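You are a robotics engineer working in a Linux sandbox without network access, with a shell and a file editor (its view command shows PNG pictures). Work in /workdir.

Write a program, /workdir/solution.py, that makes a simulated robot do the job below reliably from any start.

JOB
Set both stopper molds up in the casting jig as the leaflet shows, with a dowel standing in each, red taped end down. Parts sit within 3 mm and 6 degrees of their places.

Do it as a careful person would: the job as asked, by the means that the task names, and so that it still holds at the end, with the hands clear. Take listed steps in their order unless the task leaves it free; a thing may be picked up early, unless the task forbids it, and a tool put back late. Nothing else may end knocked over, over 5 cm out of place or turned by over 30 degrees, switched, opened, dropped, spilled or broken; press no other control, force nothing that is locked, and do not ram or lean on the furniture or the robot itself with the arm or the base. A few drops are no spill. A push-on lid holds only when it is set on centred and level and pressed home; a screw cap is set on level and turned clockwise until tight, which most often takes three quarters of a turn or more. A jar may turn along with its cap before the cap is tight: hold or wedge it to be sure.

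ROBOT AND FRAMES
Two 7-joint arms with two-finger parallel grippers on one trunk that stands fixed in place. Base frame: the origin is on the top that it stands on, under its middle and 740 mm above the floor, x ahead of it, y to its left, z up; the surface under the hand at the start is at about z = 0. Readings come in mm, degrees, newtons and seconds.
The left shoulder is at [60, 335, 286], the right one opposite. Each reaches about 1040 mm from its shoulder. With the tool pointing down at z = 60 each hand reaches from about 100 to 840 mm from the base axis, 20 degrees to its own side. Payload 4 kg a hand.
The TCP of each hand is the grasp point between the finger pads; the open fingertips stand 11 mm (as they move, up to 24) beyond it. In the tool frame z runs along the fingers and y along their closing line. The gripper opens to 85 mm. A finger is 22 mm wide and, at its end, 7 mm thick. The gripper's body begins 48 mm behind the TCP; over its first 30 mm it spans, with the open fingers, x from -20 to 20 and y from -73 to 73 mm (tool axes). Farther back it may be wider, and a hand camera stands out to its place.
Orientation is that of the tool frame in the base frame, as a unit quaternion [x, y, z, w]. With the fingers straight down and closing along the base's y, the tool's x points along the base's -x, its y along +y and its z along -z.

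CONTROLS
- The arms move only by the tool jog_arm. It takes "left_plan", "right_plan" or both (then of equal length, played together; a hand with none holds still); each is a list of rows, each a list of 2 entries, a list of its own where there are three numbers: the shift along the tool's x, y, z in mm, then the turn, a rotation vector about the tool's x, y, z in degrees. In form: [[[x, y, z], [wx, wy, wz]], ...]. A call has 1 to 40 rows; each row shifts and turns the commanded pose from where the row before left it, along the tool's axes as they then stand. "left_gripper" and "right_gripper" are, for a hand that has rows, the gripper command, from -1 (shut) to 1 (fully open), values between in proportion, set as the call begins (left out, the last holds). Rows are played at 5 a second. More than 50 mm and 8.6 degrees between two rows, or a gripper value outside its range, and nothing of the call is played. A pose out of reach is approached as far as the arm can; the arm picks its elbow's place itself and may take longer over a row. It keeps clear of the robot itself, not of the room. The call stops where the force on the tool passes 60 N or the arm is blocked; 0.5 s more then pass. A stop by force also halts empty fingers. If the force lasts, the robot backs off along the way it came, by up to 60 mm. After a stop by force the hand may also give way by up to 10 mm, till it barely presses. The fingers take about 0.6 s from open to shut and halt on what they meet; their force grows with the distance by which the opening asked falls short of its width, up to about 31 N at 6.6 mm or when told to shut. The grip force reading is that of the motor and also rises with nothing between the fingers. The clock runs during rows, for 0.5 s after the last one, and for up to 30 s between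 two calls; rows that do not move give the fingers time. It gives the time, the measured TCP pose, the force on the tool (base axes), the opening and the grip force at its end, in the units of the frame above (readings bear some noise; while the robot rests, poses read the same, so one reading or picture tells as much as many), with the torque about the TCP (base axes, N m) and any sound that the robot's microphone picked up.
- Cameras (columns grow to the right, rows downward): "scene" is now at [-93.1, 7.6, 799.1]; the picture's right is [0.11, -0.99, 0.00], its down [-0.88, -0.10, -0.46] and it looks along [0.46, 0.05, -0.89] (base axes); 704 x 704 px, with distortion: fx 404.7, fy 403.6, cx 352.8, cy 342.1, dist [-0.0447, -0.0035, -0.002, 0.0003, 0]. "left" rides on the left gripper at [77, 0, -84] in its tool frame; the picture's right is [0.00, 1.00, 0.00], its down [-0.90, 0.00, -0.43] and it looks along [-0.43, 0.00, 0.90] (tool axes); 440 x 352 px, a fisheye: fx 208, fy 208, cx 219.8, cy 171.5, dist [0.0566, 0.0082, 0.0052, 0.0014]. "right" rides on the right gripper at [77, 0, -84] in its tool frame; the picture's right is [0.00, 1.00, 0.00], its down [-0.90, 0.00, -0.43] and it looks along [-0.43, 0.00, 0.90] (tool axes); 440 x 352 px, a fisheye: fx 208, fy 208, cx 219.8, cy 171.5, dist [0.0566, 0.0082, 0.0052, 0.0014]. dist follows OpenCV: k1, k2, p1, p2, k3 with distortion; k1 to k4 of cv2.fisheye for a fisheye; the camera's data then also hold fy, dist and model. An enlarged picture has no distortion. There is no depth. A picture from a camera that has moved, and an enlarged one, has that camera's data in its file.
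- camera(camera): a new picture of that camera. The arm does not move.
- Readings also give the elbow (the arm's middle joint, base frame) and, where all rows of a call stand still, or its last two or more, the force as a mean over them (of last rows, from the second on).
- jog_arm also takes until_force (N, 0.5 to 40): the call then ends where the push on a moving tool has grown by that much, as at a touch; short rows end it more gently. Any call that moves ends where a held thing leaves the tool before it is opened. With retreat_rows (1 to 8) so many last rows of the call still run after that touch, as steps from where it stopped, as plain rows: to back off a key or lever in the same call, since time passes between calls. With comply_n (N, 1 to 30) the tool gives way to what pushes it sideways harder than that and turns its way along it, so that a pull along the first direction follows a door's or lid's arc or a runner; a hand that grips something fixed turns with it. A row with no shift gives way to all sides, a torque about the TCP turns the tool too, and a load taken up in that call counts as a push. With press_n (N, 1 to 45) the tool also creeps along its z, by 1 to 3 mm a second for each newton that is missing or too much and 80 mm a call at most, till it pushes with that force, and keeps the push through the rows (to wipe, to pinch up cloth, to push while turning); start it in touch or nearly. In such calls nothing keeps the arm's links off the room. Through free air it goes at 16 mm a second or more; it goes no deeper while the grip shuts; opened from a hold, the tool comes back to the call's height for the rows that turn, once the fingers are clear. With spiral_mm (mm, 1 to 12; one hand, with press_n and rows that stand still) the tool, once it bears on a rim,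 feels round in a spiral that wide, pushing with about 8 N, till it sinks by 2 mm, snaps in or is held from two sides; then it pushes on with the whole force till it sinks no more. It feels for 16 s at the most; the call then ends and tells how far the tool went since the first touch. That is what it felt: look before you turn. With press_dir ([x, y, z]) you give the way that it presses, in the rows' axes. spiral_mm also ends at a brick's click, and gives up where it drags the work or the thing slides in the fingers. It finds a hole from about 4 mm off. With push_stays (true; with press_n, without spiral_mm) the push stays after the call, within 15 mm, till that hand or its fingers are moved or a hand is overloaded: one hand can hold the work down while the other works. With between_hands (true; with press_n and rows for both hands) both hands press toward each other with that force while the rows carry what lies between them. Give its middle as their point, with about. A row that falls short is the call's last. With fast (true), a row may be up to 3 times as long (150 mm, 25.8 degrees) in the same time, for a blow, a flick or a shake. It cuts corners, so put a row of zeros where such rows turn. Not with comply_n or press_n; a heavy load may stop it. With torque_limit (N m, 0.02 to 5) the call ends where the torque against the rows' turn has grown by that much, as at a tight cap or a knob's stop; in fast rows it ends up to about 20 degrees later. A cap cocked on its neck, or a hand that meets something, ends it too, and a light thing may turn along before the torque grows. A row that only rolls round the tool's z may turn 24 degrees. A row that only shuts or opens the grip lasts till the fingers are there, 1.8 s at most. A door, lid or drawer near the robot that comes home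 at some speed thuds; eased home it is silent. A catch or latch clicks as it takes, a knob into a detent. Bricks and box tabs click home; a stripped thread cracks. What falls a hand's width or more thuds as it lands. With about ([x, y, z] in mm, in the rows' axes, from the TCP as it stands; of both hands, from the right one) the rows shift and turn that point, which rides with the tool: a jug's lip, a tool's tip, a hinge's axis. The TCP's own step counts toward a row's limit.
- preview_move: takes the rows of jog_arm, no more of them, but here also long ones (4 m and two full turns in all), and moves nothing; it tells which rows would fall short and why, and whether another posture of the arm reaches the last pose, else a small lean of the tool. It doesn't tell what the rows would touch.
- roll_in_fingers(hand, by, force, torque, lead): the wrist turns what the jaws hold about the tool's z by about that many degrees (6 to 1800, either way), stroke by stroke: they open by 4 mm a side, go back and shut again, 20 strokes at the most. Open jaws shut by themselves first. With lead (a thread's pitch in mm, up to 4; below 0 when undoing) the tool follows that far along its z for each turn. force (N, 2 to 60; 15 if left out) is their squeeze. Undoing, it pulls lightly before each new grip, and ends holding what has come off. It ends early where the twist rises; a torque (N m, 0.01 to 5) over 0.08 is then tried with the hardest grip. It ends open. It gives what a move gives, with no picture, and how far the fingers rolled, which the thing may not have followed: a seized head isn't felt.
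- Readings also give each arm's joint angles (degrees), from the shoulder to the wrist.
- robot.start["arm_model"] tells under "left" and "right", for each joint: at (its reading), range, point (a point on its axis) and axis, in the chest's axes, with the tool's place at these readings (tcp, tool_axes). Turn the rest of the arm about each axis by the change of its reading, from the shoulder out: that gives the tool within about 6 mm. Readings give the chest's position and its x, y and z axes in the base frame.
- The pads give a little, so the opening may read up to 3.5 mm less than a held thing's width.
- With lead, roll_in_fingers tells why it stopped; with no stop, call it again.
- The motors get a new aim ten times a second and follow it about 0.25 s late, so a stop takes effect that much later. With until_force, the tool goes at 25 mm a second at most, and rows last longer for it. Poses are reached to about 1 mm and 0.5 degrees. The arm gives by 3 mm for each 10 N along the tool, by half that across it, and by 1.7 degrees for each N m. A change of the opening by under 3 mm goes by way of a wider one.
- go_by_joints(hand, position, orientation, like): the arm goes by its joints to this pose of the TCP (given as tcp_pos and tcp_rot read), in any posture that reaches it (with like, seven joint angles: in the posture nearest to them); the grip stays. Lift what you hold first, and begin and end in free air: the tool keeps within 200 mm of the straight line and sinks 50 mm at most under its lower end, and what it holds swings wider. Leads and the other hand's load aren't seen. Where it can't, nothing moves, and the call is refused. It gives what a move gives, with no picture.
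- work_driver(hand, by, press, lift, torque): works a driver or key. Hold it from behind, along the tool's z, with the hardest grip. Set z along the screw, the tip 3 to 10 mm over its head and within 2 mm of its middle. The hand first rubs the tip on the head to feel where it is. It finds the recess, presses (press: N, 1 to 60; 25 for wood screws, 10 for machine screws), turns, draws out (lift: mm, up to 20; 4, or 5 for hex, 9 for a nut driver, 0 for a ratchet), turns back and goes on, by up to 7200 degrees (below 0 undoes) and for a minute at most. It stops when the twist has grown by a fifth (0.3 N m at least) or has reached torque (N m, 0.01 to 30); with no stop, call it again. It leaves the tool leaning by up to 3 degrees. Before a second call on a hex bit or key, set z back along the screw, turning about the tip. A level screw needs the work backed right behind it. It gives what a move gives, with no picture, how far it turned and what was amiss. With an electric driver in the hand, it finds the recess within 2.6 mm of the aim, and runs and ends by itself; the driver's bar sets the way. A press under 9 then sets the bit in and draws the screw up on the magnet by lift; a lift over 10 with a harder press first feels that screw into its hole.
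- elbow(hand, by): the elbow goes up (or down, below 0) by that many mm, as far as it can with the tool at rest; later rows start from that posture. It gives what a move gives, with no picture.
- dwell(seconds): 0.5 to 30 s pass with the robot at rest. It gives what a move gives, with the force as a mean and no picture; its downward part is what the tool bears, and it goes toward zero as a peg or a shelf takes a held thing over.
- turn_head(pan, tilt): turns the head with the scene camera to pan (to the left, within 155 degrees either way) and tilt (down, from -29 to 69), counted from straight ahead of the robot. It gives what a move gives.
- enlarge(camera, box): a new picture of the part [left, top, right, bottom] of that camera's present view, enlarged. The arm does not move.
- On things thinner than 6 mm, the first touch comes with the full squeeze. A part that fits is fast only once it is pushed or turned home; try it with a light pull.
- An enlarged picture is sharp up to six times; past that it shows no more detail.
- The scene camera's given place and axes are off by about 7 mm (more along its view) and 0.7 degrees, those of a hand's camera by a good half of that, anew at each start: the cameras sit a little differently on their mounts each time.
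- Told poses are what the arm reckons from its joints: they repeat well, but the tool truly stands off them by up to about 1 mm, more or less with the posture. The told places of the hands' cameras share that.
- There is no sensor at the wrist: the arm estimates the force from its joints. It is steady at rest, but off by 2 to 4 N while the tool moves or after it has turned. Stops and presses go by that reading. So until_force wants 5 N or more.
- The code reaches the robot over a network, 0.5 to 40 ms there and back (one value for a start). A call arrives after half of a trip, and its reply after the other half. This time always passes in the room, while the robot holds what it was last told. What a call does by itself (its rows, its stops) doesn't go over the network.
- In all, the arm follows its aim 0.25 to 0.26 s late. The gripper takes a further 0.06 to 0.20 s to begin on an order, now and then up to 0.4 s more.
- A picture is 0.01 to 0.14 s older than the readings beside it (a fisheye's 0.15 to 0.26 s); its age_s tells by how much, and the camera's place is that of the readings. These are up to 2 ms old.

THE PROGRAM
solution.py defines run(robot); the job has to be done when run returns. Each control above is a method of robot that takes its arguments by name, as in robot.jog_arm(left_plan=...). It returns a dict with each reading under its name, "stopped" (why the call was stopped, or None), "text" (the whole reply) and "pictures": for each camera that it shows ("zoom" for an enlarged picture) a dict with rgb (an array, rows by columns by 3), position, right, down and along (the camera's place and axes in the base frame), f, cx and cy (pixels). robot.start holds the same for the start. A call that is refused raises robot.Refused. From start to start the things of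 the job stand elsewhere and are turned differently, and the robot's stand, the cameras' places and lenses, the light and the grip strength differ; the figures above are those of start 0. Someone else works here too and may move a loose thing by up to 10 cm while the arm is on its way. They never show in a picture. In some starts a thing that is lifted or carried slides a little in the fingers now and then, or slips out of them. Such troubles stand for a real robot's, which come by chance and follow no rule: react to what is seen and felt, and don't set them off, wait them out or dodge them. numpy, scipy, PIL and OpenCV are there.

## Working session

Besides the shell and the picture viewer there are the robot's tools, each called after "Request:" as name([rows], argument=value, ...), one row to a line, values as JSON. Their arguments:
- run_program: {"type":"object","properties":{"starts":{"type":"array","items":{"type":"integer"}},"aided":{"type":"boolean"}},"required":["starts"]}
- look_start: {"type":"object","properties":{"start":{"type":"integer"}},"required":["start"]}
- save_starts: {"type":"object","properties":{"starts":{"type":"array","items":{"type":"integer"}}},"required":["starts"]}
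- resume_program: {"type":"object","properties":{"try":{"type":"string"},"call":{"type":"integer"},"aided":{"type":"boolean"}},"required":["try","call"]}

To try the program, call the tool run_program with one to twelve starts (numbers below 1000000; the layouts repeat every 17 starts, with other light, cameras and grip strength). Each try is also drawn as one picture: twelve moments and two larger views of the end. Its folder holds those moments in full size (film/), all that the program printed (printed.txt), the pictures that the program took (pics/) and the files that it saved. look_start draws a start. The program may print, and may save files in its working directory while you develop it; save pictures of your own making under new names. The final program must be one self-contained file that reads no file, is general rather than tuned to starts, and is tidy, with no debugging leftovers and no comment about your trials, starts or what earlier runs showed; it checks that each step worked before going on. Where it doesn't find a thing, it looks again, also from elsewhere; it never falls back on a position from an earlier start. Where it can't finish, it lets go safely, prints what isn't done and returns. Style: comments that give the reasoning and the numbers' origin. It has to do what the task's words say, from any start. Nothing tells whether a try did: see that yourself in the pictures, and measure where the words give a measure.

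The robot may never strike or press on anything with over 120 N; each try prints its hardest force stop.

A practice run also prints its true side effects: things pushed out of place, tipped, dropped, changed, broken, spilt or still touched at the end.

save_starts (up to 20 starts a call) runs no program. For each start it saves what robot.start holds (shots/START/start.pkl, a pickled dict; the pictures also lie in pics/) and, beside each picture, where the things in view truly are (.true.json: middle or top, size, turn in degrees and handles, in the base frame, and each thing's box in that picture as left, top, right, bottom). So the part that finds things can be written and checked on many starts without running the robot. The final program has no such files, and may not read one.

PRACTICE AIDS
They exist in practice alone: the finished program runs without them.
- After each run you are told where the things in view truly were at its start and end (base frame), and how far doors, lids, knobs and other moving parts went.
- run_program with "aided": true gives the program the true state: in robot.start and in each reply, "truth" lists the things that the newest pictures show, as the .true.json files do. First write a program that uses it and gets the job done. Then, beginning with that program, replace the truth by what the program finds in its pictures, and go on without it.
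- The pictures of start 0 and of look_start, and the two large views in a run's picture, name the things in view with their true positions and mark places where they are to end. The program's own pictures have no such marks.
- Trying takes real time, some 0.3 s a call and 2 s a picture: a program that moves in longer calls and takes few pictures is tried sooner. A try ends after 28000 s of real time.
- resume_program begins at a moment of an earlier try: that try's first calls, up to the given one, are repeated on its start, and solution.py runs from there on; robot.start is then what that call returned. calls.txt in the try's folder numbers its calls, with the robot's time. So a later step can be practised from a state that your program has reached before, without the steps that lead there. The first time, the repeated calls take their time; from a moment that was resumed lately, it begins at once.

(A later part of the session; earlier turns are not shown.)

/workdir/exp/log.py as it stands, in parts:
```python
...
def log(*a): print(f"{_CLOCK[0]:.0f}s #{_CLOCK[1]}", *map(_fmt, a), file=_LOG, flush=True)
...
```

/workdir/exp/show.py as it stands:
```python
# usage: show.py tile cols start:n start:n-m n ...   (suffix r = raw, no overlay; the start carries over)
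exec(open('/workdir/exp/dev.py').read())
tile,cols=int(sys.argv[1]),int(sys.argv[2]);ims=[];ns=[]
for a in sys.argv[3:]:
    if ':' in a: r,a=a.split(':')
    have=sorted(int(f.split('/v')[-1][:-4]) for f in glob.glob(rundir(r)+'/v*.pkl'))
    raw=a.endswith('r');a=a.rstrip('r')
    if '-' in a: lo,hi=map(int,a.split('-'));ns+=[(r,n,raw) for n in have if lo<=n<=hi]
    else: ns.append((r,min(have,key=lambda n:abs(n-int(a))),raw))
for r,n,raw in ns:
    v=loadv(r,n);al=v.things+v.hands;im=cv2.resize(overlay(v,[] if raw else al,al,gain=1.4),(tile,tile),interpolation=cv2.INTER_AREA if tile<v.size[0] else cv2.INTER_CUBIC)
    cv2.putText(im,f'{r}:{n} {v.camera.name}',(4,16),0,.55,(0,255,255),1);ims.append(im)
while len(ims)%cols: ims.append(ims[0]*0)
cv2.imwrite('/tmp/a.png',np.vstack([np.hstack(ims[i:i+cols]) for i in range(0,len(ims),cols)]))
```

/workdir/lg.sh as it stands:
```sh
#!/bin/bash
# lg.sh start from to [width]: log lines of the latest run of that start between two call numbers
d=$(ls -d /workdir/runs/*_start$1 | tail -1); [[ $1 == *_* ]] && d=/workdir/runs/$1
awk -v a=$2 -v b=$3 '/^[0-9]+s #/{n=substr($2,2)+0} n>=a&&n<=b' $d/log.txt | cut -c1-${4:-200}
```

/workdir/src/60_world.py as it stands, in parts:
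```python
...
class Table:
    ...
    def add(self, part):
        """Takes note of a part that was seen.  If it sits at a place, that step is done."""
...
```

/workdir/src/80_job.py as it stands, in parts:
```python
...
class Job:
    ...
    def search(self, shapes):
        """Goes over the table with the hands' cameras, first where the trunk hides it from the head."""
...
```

View /tmp/a.png

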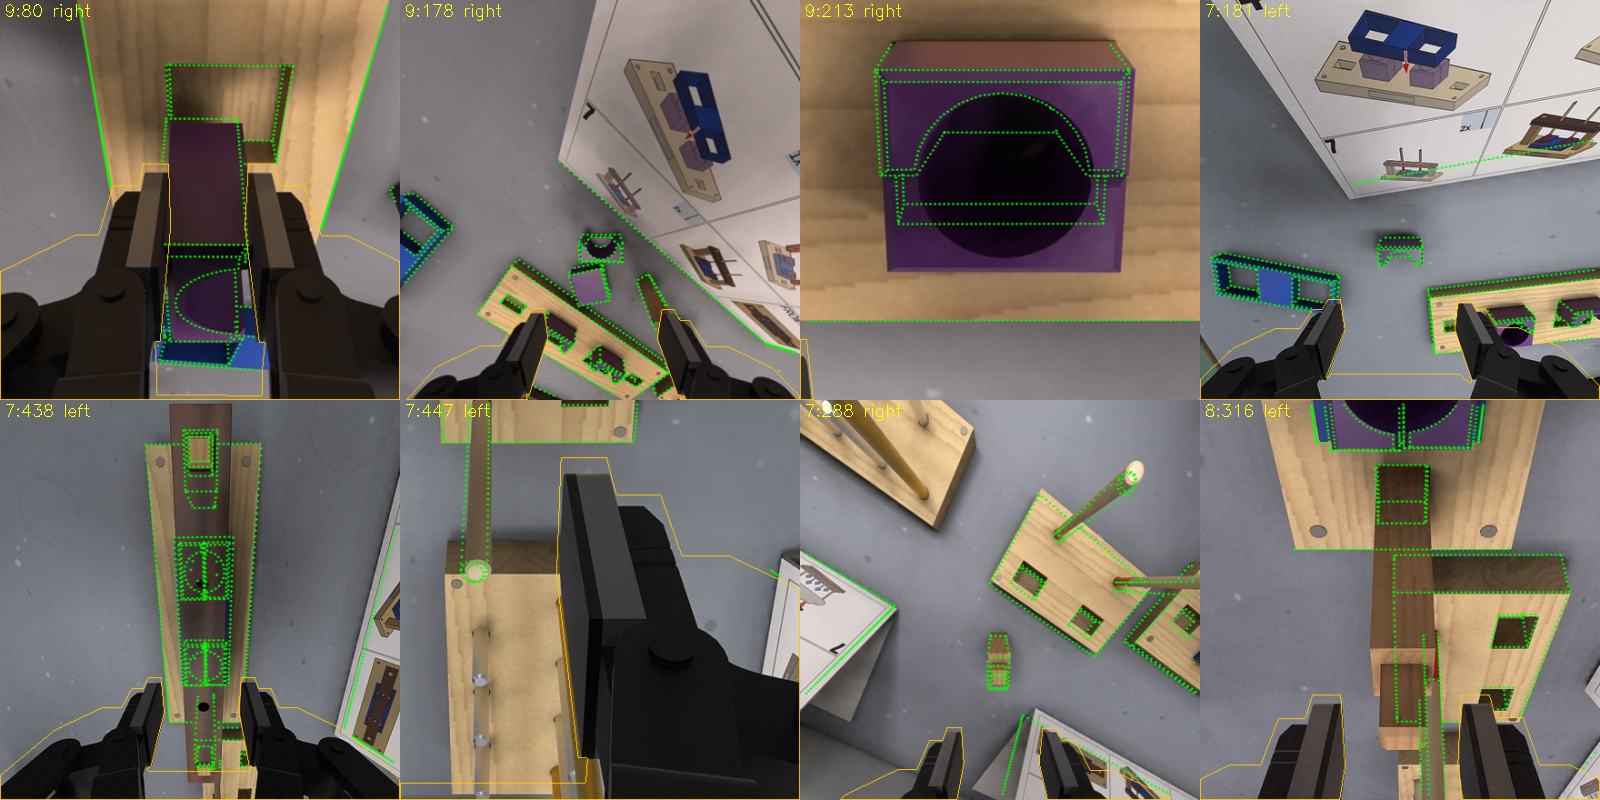

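```bash
cd /workdir && ./lg.sh 7 283 400 190 | grep -v "  placed" | head -60
```

```text
383s #284 > travel T([479.6 -301.1 228.8] cam -148 lean 0)
391s #289   doubtful <dowel [352.6 -315.2 88.4] yaw -89.8 up [-0 -0 1]> <dowel [349.0 -315.6 90.1] yaw -90.2 up [0.01 -0 1]> q0.99 f0.49 e115
391s #290   rack <dowel [348.7 -315.5 89.5] yaw -89.8 up [0.01 -0 1]> q0.99 f0.54 e113
391s #291   candidate <dowel [407.7 -507.9 3.84] yaw 0.4 up [0 1 0]> q0.74 f0.72 e66
391s #292   candidate <dowel [404.3 -507.6 4.06] yaw -176.5 up [-0 1 -0]> q0.41 f0.46 e11
391s #293   candidate <dowel [374.5 -497.1 4] yaw 30.0 up [0 1 0]> q0.19 f0.24 e-23
391s #293 find pic288 dowel 1 -> [] (22.4)
416s #296 look_at -> <upright [476.5 -302.1 62.9] yaw 32.3 up [-0 0 1]> q1.00 f1.00 e208 (0.2)
422s #299 ! attempt Trouble('the part is not where the hand expected it')
422s #299 > survey
422s #299 > travel T([150.0 -790.0 380.0] cam 30 lean 0)
432s #311   rack <dowel [352.6 -315.2 88.4] yaw -89.8 up [0 -0 1]> q0.98 f0.99 e78
432s #312   candidate <upright [480.2 -301.4 61.9] yaw 32.2 up [0 -0 1]> q0.94 f1.00 e132
432s #312 find pic303 upright 1 -> [<upright [480.2 -301.4 61.9] yaw 32.2 up [0 -0 1]>] (0.6)
432s #312 > attempt right upright
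432s #312 choose -> [Plan(right <upright [480.2 -301.4 61.9] yaw 32.2 up [0 -0 1]> tcp [480.1 -301.3 88.8] lean 0/0 cam 32/90 w 20 gc 0.0 open 40 cost 1.8) True] (0.2)
432s #312 > travel T([479.6 -301.1 228.8] cam 32 lean 0)
443s #319 look_at -> <upright [478.1 -302.1 63.1] yaw 32.3 up [-0 -0 1]> q1.00 f1.00 e212 (0.2)
449s #322 ! attempt Trouble('the part is not where the hand expected it')
449s #322 > survey
449s #322 > travel T([150.0 -790.0 380.0] cam 30 lean 0)
453s #333   candidate <upright [480.2 -301.4 62.0] yaw 32.3 up [0 -0 1]> q0.95 f1.00 e128
453s #333 find pic325 upright 1 -> [<upright [480.2 -301.4 62.0] yaw 32.3 up [0 -0 1]>] (0.6)
453s #333 > attempt right upright
453s #333 choose -> [Plan(right <upright [480.2 -301.4 62.0] yaw 32.3 up [0 -0 1]> tcp [480.1 -301.4 88.3] lean 0/0 cam -58/-180 w 30 gc 0.5 open 50 cost 1.3) True] (0.2)
453s #333 > travel T([479.6 -301.1 228.3] cam -58 lean 0)
465s #340 look_at -> <upright [478.2 -302.2 62.8] yaw 32.5 up [-0 -0 1]> q0.98 f1.00 e218 (0.2)
470s #343 ! attempt Trouble('the part is not where the hand expected it')
470s #343 > survey
470s #343 > travel T([150.0 -790.0 380.0] cam 30 lean 0)
476s #354   candidate <upright [480.2 -301.4 62.0] yaw 32.3 up [0 -0 1]> q0.95 f1.00 e127
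476s #354 find pic346 upright 1 -> [<upright [480.2 -301.4 62.0] yaw 32.3 up [0 -0 1]>] (0.6)
476s #354 > attempt right upright
476s #354 choose -> [Plan(right <upright [480.2 -301.4 62.0] yaw 32.3 up [0 -0 1]> tcp [480.1 -301.4 88.3] lean 0/0 cam -58/0 w 30 gc 0.5 open 50 cost 2.3) True] (0.2)
476s #354 > travel T([479.6 -301.1 228.3] cam -58 lean 0)
487s #361 look_at -> <upright [477.9 -302.1 62.9] yaw 32.4 up [-0 0 1]> q0.99 f1.00 e220 (0.2)
493s #364 ! attempt Trouble('the part is not where the hand expected it')
493s #364 > survey
493s #364 > travel T([150.0 -790.0 380.0] cam 30 lean 0)
498s #375   candidate <upright [480.2 -301.4 62.0] yaw 32.3 up [0 -0 1]> q0.95 f1.00 e129
498s #375 find pic367 upright 1 -> [<upright [480.2 -301.4 62.0] yaw 32.3 up [0 -0 1]>] (0.6)
498s #375 > attempt right upright
498s #375 choose -> [Plan(right <upright [480.2 -301.4 62.0] yaw 32.3 up [0 -0 1]> tcp [480.1 -301.3 88.3] lean 0/0 cam 122/0 w 30 gc 0.5 open 50 cost 2.3) True] (0.3)
498s #375 > travel T([479.6 -301.1 228.3] cam 122 lean 0)
506s #381   doubtful <dowel [352.6 -315.2 88.4] yaw -89.8 up [0 -0 1]> <dowel [350.3 -316.2 88.9] yaw -89.6 up [-0 0 1]> q0.97 f0.82 e91
506s #382   rack <dowel [350.2 -316.2 88.7] yaw -89.8 up [-0 0 1]> q0.98 f0.80 e92
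509s #385 look_at -> <upright [478.3 -302.5 62.7] yaw 32.4 up [0 -0 1]> q1.00 f1.00 e220 (0.2)
513s #388 look_at -> <upright [478.3 -302.2 62.2] yaw 32.6 up [0 0.01 1]> q0.99 f1.00 e171 (0.2)
517s #391 > travel T([336.7 -139.2 144.0] cam 0 lean 0)
522s #396 in_hand -> <upright [340.6 -138.6 117.9] yaw -90.2 up [-0.01 0 1]> q0.94 f0.99 e195 (2.1)
522s #396 hold changed [2.68 1.26 -1.19 0.5 -0.24 0.19]
527s #400 in_hand -> <upright [337.6 -137.6 94.1] yaw -89.7 up [-0 0 1]> q0.97 f1.00 e193 (2.2)
527s #400 hold changed [-0.24 0.18 0.04 -0.09 -0.08 0.06]
```

```bash
cd /workdir && ./lg.sh 8 56 80 230 | grep -v "  placed\|candidate" | head -40; ./lg.sh 7 0 60 200 | grep -i leaflet
```

```text
69s #56 find pic48 mold half 4 -> [<mold half [412.3 158.3 23.2] yaw 103.7 up [0 -0 1]> <mold half [161.2 281.0 23.2] yaw 177.9 up [-0 -0 1]> <mold half [270.1 173.8 23.1] yaw -37.5 up [-0 0 1]> <mold half [116.4 32.3 23.4] yaw 59
69s #57 find pic48 bridge bar 1 -> [<bridge bar [178.6 29.7 10.75] yaw 87.8 up [0 0 1]>] (0.5)
69s #59 find pic48 upright 2 -> [<upright [152.0 -153.5 62.3] yaw 118.4 up [0 0 1]> <upright [128.9 -264.8 62.3] yaw 5.6 up [-0 -0 1]>] (1.1)
69s #59 > search [collar mold half bridge bar upright dowel]
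69s #59 > attempt left rear mold half
69s #59 choose -> [Plan(right <mold half [161.2 281.0 23.2] yaw 177.9 up [-0 -0 1]> tcp [183.0 280.1 44.6] lean 15/15 cam -2/-90 w 22 gc 4.0 open 42 cost 8.0) True] (3.7)
69s #59 > travel T([219.1 278.1 179.9] cam -2 lean 15)
69s #59 ! travel Trouble('there is no clear way for the arm')
69s #59 ! attempt Trouble('there is no clear way for the arm')
69s #59 > attempt left rear mold half
69s #59 choose -> [Plan(right <mold half [161.2 281.0 23.2] yaw 177.9 up [-0 -0 1]> tcp [161.1 278.0 44.4] lean 30/30 cam -92/180 w 50 gc 1.0 open 70 cost 8.2) True] (3.4)
69s #59 > travel T([158.5 207.5 165.3] cam -92 lean 30)
69s #59 ! travel Trouble('there is no clear way for the arm')
69s #59 ! attempt Trouble('there is no clear way for the arm')
69s #59 > attempt left rear mold half
69s #59 choose -> [Plan(right <mold half [161.2 281.0 23.2] yaw 177.9 up [-0 -0 1]> tcp [183.0 280.1 44.6] lean 15/15 cam -2/-90 w 22 gc 4.0 open 42 cost 9.5) True] (4.3)
69s #59 > travel T([219.1 278.1 179.9] cam -2 lean 15)
69s #59 ! travel Trouble('there is no clear way for the arm')
69s #59 ! attempt Trouble('there is no clear way for the arm')
69s #59 > attempt left rear mold half
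69s #59 choose -> [Plan(right <mold half [161.2 281.0 23.2] yaw 177.9 up [-0 -0 1]> tcp [161.1 278.0 44.4] lean 30/30 cam -92/180 w 50 gc 1.0 open 70 cost 10.2) True] (4.6)
69s #59 > travel T([158.5 207.5 165.3] cam -92 lean 30)
69s #59 ! travel Trouble('there is no clear way for the arm')
69s #59 ! attempt Trouble('there is no clear way for the arm')
69s #59 > attempt left rear mold half
69s #59 choose -> [Plan(right <mold half [161.2 281.0 23.2] yaw 177.9 up [-0 -0 1]> tcp [185.6 280.0 43.6] lean 30/30 cam 178/90 w 22 gc 4.0 open 42 cost 10.8) True] (5.1)
69s #59 > travel T([255.5 276.8 164.8] cam 178 lean 30)
69s #59 ! travel Trouble('there is no clear way for the arm')
69s #59 ! attempt Trouble('there is no clear way for the arm')
69s #59 > attempt left rear mold half
69s #59 choose -> [Plan(right <mold half [161.2 281.0 23.2] yaw 177.9 up [-0 -0 1]> tcp [147.6 281.4 43.5] lean 30/30 cam -2/-90 w 22 gc 4.0 open 42 cost 10.8) True] (5.2)
69s #59 > travel T([217.5 278.2 164.8] cam -2 lean 30)
69s #59 ! travel Trouble('there is no clear way for the arm')
69s #59 ! attempt Trouble('there is no clear way for the arm')
69s #59 > attempt left rear mold half
69s #59 choose -> [Plan(right <mold half [161.2 281.0 23.2] yaw 177.9 up [-0 -0 1]> tcp [183.0 280.1 44.6] lean 15/15 cam -2/-90 w 22 gc 4.0 open 42 cost 11.5) True] (5.3)
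69s #59 > travel T([219.1 278.1 179.9] cam -2 lean 15)
69s #59 ! travel Trouble('there is no clear way for the arm')
69s #59 ! attempt Trouble('there is no clear way for the arm')
69s #59 > attempt left rear mold half
14s #8   candidate <leaflet [643.6 7.06 136.0] yaw -88.8 up [-0.01 0 1]> q0.97 f0.96 e259
14s #9   candidate <leaflet [629.8 -652.2 131.6] yaw -90.3 up [0 0.01 1]> q0.96 f0.87 e207
14s #10   candidate <leaflet [403.1 -312.4 131.5] yaw 117.4 up [-0 0 1]> q0.15 f0.45 e-25
14s #10 find pic7 leaflet 3 -> [<leaflet [643.6 7.06 136.0] yaw -88.8 up [-0.01 0 1]> <leaflet [629.8 -652.2 131.6] yaw -90.3 up [0 0.01 1]>] (0.9)
70s #45   candidate <leaflet [640.8 0.02 121.7] yaw -88.1 up [-0.01 -0 1]> q0.96 f0.96 e249
70s #46   candidate <leaflet [605.6 -641.5 136.7] yaw -88.4 up [-0.02 -0 1]> q0.98 f0.86 e196
70s #47   candidate <leaflet [382.8 -328.8 131.9] yaw 112.7 up [0 -0.01 1]> q0.17 f0.44 e-24
70s #47 find pic7 leaflet 3 -> [<leaflet [640.8 0.02 121.7] yaw -88.1 up [-0.01 -0 1]> <leaflet [605.6 -641.5 136.7] yaw -88.4 up [-0.02 -0 1]>] (1.0)
```

```bash
cd /workdir && for n in 294 297 320 341 362 386; do grep "^$n " runs/021_start7/calls.log | sed 's/left_[a-z_ ]*: [^|]*| //g' | cut -c1-620; done; python exp/show.py 520 3 7:7 45 181
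```

```text
294 jog_arm {'right_plan': 4, 'right_gripper': -0.05882352941176472} time_s: 415.4 | right_tcp_pos: [479.6, -299.7, 162.1] | right_tcp_rot: [-0.28, 0.96, -0.002, 0.003] | right_contact_force: [1.4, 0.1, -1.4] | right_ft_torque: [0.26, -0.03, 0.12] | right_finger_gap: 40.0 | right_grasp_force: 0.0 | right_joint angles: [52.4, 50.0, 85.3, 106.2, -52.0, 75.8, -100.2] | right_elbow: [268.0, -77.9, 552.0] | right joints allow a turn about the tool's z of: [90.0, -360.0] | chest position: [0.0, 0.1, 285.9] | chest axes: [[1.0, 0.0, 0.0], [0.0, 1.0, 0.0], [0.0, 0.0, 1.0]] | head pan, tilt: [-0.1, 62.1]
297 jog_arm {'right_plan': 14, 'right_gripper': -0.05882352941176472, 'until_force': 6.0} time_s: 419.9 | right_tcp_pos: [477.1, -300.2, 93.7] | right_tcp_rot: [-0.28, 0.96, 0.0, -0.001] | right_contact_force: [0.2, 0.0, -0.5] | right_ft_torque: [-0.16, 0.25, 0.05] | right_finger_gap: 40.0 | right_grasp_force: 0.0 | right_joint angles: [49.5, 55.6, 78.8, 110.8, -59.7, 69.5, -95.3] | right_elbow: [296.0, -70.0, 518.0] | right joints allow a turn about the tool's z of: [90.0, -360.0] | chest position: [0.0, 0.1, 285.9] | chest axes: [[1.0, 0.0, 0.0], [0.0, 1.0, 0.0], [0.0, 0.0, 1.0]] | head pan, tilt: [-0.1, 62.1]
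320 jog_arm {'right_plan': 14, 'right_gripper': -0.05882352941176472, 'until_force': 6.0} time_s: 446.2 | right_tcp_pos: [477.6, -299.4, 93.5] | right_tcp_rot: [0.96, 0.28, 0.004, 0.001] | right_contact_force: [-0.3, -1.2, 1.0] | right_ft_torque: [0.08, 0.05, 0.01] | right_finger_gap: 40.0 | right_grasp_force: 0.1 | right_joint angles: [0.3, 31.3, -5.2, 109.5, 4.2, 39.0, 24.5] | right_elbow: [278.0, -334.0, 646.0] | right joints allow a turn about the tool's z of: [260.0, -210.0] | chest position: [0.0, 0.1, 285.9] | chest axes: [[1.0, 0.0, 0.0], [0.0, 1.0, 0.0], [0.0, 0.0, 1.0]] | head pan, tilt: [-0.1, 62.1]
341 jog_arm {'right_plan': 14, 'right_gripper': 0.17647058823529416, 'until_force': 6.0} time_s: 468.1 | right_tcp_pos: [478.5, -300.3, 93.6] | right_tcp_rot: [0.878, -0.479, -0.001, -0.002] | right_contact_force: [1.2, -0.4, 0.8] | right_ft_torque: [-0.08, 0.01, 0.05] | right_finger_gap: 50.0 | right_grasp_force: 0.2 | right_joint angles: [8.6, 31.3, 6.9, 109.1, -5.8, 39.9, -55.5] | right_elbow: [278.0, -302.0, 645.1] | right joints allow a turn about the tool's z of: [170.0, -300.0] | chest position: [0.0, 0.1, 285.9] | chest axes: [[1.0, 0.0, 0.0], [0.0, 1.0, 0.0], [0.0, 0.0, 1.0]] | head pan, tilt: [-0.1, 62.
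362 jog_arm {'right_plan': 14, 'right_gripper': 0.17647058823529416, 'until_force': 6.0} time_s: 490.3 | right_tcp_pos: [478.5, -300.8, 93.4] | right_tcp_rot: [0.876, -0.482, -0.002, 0.0] | right_contact_force: [-1.3, -0.5, -1.5] | right_ft_torque: [0.12, -0.22, 0.05] | right_finger_gap: 50.0 | right_grasp_force: 0.1 | right_joint angles: [8.6, 31.4, 7.0, 109.0, -5.9, 40.1, -55.8] | right_elbow: [277.9, -302.1, 645.0] | right joints allow a turn about the tool's z of: [170.0, -300.0] | chest position: [0.0, 0.1, 285.9] | chest axes: [[1.0, 0.0, 0.0], [0.0, 1.0, 0.0], [0.0, 0.0, 1.0]] | head pan, tilt: [-0.1, 62.1
386 jog_arm {'right_plan': 14, 'right_gripper': 0.17647058823529416, 'until_force': 6.0} time_s: 512.1 | right_tcp_pos: [479.0, -301.9, 92.3] | right_tcp_rot: [0.482, 0.876, 0.002, 0.002] | right_contact_force: [1.1, 0.3, 1.2] | right_ft_torque: [-0.05, 0.17, 0.11] | right_finger_gap: 50.0 | right_grasp_force: 0.0 | right_joint angles: [-8.6, 32.9, -17.3, 108.8, 14.5, 40.1, 105.2] | right_elbow: [283.8, -368.9, 640.0] | right joints allow a turn about the tool's z of: [350.0, -120.0] | chest position: [0.0, 0.1, 285.9] | chest axes: [[1.0, 0.0, 0.0], [0.0, 1.0, 0.0], [0.0, 0.0, 1.0]] | head pan, tilt: [-0.1, 62.1
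```

View /tmp/a.png

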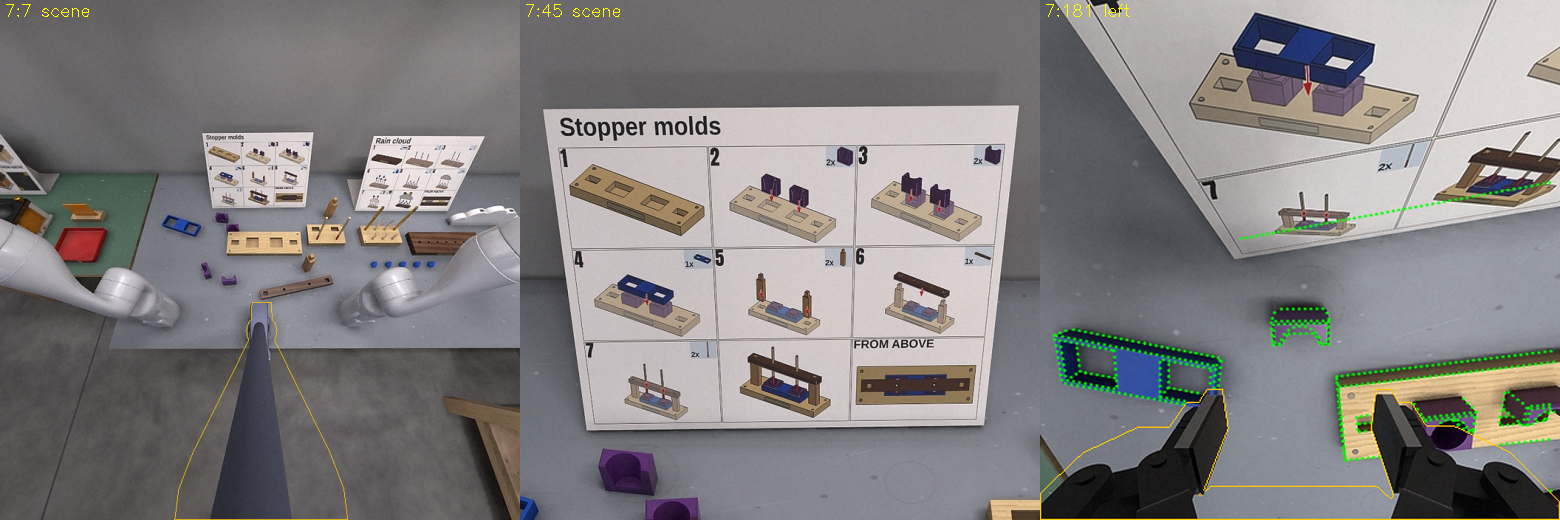

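```bash
cd /workdir && cat > /tmp/s.py <<'E'
import re,sys,ast,numpy as np
d=sys.argv[1]
calls={}
for l in open(d+'/calls.log'):
    n=int(l.split()[0]);calls[n]=l
for l in open(d+'/log.txt'):
    m=re.match(r'\d+s #(\d+) > travel T\(\[([^\]]*)\]',l)
    if m:
        n=int(m[1]);g=np.array(m[2].split(),float)
        if n>int(sys.argv[2]):break
        best=None
        for k in range(n+1,n+8):
            for s in('left','right'):
                if 'jog_arm' in calls[k] and s+'_plan' in calls[k]:
                    p=np.array(ast.literal_eval(re.search(s+r'_tcp_pos: (\[[^\]]*\])',calls[k])[1]))
                    if np.linalg.norm(p-g)<15 and best is None: best=(k,s[0],(p-g).round(1).tolist())
        print(best,[calls[k].split()[1][:3] for k in range(n+1,best[0])] if best else '',end=' ; ')
E
python /tmp/s.py runs/021_start7 400; echo; echo; python /tmp/s.py runs/021_start15 400
```

```text
(13, 'l', [-1.0, 0.2, 0.7]) ['pre'] ; (17, 'l', [-1.0, 0.3, -0.3]) ['pre'] ; (22, 'l', [-1.2, -0.3, -0.2]) ['elb', 'pre'] ; (27, 'l', [0.8, 1.2, -0.1]) ['elb', 'pre'] ; (29, 'r', [-1.0, 0.1, 0.6]) ['pre'] ; (33, 'r', [-0.6, 0.1, -0.5]) ['pre'] ; (38, 'r', [-1.0, -0.5, 0.1]) ['elb', 'pre'] ; (43, 'r', [0.6, -1.2, 0.1]) ['elb', 'pre'] ; (64, 'l', [-0.1, -1.0, -0.6]) ['pre'] ; (77, 'l', [-0.5, -1.3, 0.4]) ['pre'] ; (96, 'l', [-0.4, -0.6, 0.2]) ['pre'] ; (98, 'r', [-3.2, -1.0, -2.5]) ['pre'] ; (111, 'r', [-2.3, -1.0, -2.0]) ['pre'] ; (129, 'r', [-1.0, -0.1, 0.0]) ['pre'] ; (144, 'r', [-1.1, 0.3, -0.5]) ['elb', 'pre', 'jog'] ; (177, 'r', [-0.6, 1.1, 2.0]) ['elb', 'pre'] ; (179, 'l', [-0.4, -1.6, 1.2]) ['pre'] ; (192, 'l', [-0.4, -1.6, 0.6]) ['pre'] ; (221, 'l', [-0.6, 0.8, -1.6]) ['elb', 'pre'] ; (234, 'l', [-0.8, -0.0, -0.1]) ['pre'] ; (256, 'l', [-0.9, 1.0, 1.5]) ['elb', 'pre'] ;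 (269, 'l', [-0.2, 0.4, 0.1]) ['pre'] ; (284, 'l', [-0.5, -0.2, 0.3]) ['pre'] ; (286, 'r', [-1.0, 1.3, 2.6]) ['pre'] ; (302, 'r', [-1.2, 0.9, 1.1]) ['elb', 'pre'] ; (314, 'r', [-1.6, 2.2, 4.2]) ['pre'] ; (324, 'r', [-0.3, 0.5, 1.3]) ['pre'] ; (335, 'r', [-1.5, 1.6, 3.5]) ['pre'] ; (345, 'r', [-0.1, 0.6, 2.0]) ['pre'] ; (356, 'r', [-0.3, 1.4, 4.5]) ['pre'] ; (366, 'r', [0.4, 0.0, 2.6]) ['pre'] ; (377, 'r', [1.0, 1.0, 4.3]) ['pre'] ; (393, 'r', [1.4, -0.2, 3.7]) ['pre'] ; 

(13, 'l', [-0.9, -0.4, -0.1]) ['pre'] ; (17, 'l', [-0.6, 0.0, -0.5]) ['pre'] ; (22, 'l', [-1.2, 0.2, 0.3]) ['elb', 'pre'] ; (27, 'l', [0.9, 0.1, -0.6]) ['elb', 'pre'] ; (29, 'r', [-1.1, 0.3, 0.5]) ['pre'] ; (33, 'r', [0.0, 0.3, 0.2]) ['pre'] ; (37, 'r', [-0.7, 0.9, 0.0]) ['pre'] ; (42, 'r', [1.4, 0.1, 0.3]) ['elb', 'pre'] ; (62, 'r', [-0.6, 0.2, 0.2]) ['pre'] ; (76, 'r', [-0.9, 0.3, 2.1]) ['pre'] ; (98, 'r', [-0.4, -0.1, -0.6]) ['elb', 'pre'] ; (111, 'r', [-0.7, -1.1, -1.2]) ['pre'] ; (133, 'r', [-0.7, -0.4, -1.0]) ['pre'] ; (146, 'r', [0.3, -0.8, -0.5]) ['pre'] ; (167, 'r', [0.8, -0.3, 0.9]) ['pre'] ; (169, 'l', [-0.6, 0.6, -0.9]) ['pre'] ; (182, 'l', [0.0, 0.2, 0.1]) ['pre'] ; (216, 'l', [0.5, -0.3, -0.6]) ['elb', 'pre'] ; (228, 'l', [0.4, -0.4, -0.3]) ['pre'] ; (244, 'l', [3.3, -1.0, 5.2]) ['elb', 'pre'] ; (246, 'r', [-1.7, 1.0, 1.8]) ['pre'] ; (260, 'r', [-2.8, 0.3, 3.5]) ['pre'] ; (281, 'r', [0.1, -0.4, 0.2]) ['pre'] ; (294, 'r', [0.7, 1.0, 0.6]) ['pre'] ; (315, 'r', [0.5, 0.5, 1.2]) ['pre'] ; (317, 'l', [4.2, -0.7, 3.7]) ['pre'] ; (327, 'l', [4.2, -1.8, 4.6]) ['pre'] ; (339, 'l', [3.5, -1.7, 2.6]) ['pre'] ; (352, 'l', [3.3, -0.8, 1.4]) ['pre'] ; (373, 'l', [3.2, -1.0, 5.0]) ['pre'] ; (375, 'r', [-0.1, 0.6, 0.6]) ['pre'] ; (387, 'r', [0.4, 0.4, 1.0]) ['pre'] ; (401, 'r', [-0.3, 0.7, 0.8]) ['pre'] ;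 
```

```bash
cd /workdir && cat runs/021*/log.txt runs/013*/log.txt runs/020*/log.txt | grep candidate | python -c "
import sys,re,collections
seen=set();out=[]
for l in sys.stdin:
    m=re.search(r'<([a-z ]+) \[([^\]]*)\].*q([\d.]+) f([\d.]+) e(-?\d+)',l)
    q,f=float(m[3]),float(m[4]);k=(m[1],tuple(round(float(x)/15) for x in m[2].split()))
    if q>0.62 and f>.6 and not(q>.86 and f>.9) and k not in seen: seen.add(k);out.append(f'{m[1]} [{m[2]}] q{q} f{f} e{m[5]}')
print('\n'.join(sorted(out)))
"; grep -h "find pic.* leaflet" runs/021*/log.txt runs/013*/log.txt | grep -v '^1[0-9]s' | cut -c30-200
```

```text
dowel [272.5 -203.5 3.95] q0.63 f0.92 e12
dowel [280.4 -198.4 3.96] q0.65 f0.92 e13
dowel [330.7 -512.4 3.94] q0.64 f0.96 e42
dowel [407.7 -507.9 3.84] q0.74 f0.72 e66
dowel [408.3 -605.3 3.92] q0.72 f0.7 e52
leaflet [411.0 -204.5 131.7] q0.74 f0.64 e50
leaflet [500.1 -544.6 135.1] q1.0 f0.87 e171
leaflet [501.4 -553.8 132.2] q0.97 f0.87 e197
leaflet [547.6 -595.6 132.9] q0.99 f0.87 e199
leaflet [567.9 -656.0 123.5] q0.99 f0.85 e183
leaflet [577.5 -646.8 119.8] q0.98 f0.85 e205
leaflet [605.6 -641.5 136.7] q0.98 f0.86 e196
leaflet [616.8 -758.1 126.9] q1.0 f0.78 e198
leaflet [622.9 -766.5 130.4] q0.99 f0.78 e192
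leaflet [629.8 -652.2 131.6] q0.96 f0.87 e207
mold half [103.3 -67.3 23.2] q0.94 f0.9 e146
mold half [168.1 313.8 23.1] q0.86 f0.94 e133
mold half [236.7 115.0 24.2] q0.64 f0.68 e14
mold half [250.3 129.3 23.8] q0.87 f0.83 e74
mold half [272.4 140.2 11] q0.77 f0.98 e22
mold half [272.9 144.0 11.12] q0.85 f0.98 e46
mold half [290.9 79.3 23.0] q0.69 f0.99 e12
mold half [291.7 -69.0 23.0] q0.7 f0.99 e19
mold half [295.5 -68.6 24.9] q0.63 f0.99 e21
mold half [296.8 79.3 23.0] q0.67 f0.99 e15
> [<leaflet [558.3 -181.1 130.3] yaw -92.0 up [0.03 0.01 1]> <leaflet [616.8 -758.1 126.9] yaw -90.0 up [0 0.01 1]>] (1.5)
 [<leaflet [516.3 48.6 134.1] yaw -91.0 up [-0 -0 1]> <leaflet [501.4 -553.8 132.2] yaw -89.2 up [-0.02 -0.01 1]>] (0.5)
> [<leaflet [517.2 55.6 133.8] yaw -90.9 up [0 -0.01 1]> <leaflet [500.1 -544.6 135.1] yaw -88.7 up [-0.02 -0.01 1]>] (0.4)
> [<leaflet [640.8 0.02 121.7] yaw -88.1 up [-0.01 -0 1]> <leaflet [605.6 -641.5 136.7] yaw -88.4 up [-0.02 -0 1]>] (1.0)
> [<leaflet [567.9 -656.0 123.5] yaw -89.9 up [-0 0 1]> <leaflet [528.4 -137.9 126.9] yaw -88.7 up [-0.03 -0.01 1]>] (0.9)
> [<leaflet [570.3 -0.36 134.1] yaw -89.3 up [0 -0 1]> <leaflet [556.4 -595.5 133.4] yaw -88.9 up [-0.02 -0.01 1]>] (0.8)
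> [<leaflet [608.2 -20.5 134.4] yaw -90.0 up [-0 0.05 1]> <leaflet [618.2 -657.2 124.2] yaw -90.0 up [-0 0 1]>] (0.7)
> [<leaflet [634.3 5 122.4] yaw -92.9 up [0.01 0 1]> <leaflet [619.4 -656.4 125.4] yaw -90.0 up [0 0 1]>] (0.7)
> [<leaflet [603.9 50.4 134.8] yaw -92.0 up [-0 -0 1]> <leaflet [605.5 -646.1 131.4] yaw -88.9 up [-0.02 -0.01 1]>] (1.0)cat: 'runs/020*/log.txt': No such file or directory
```

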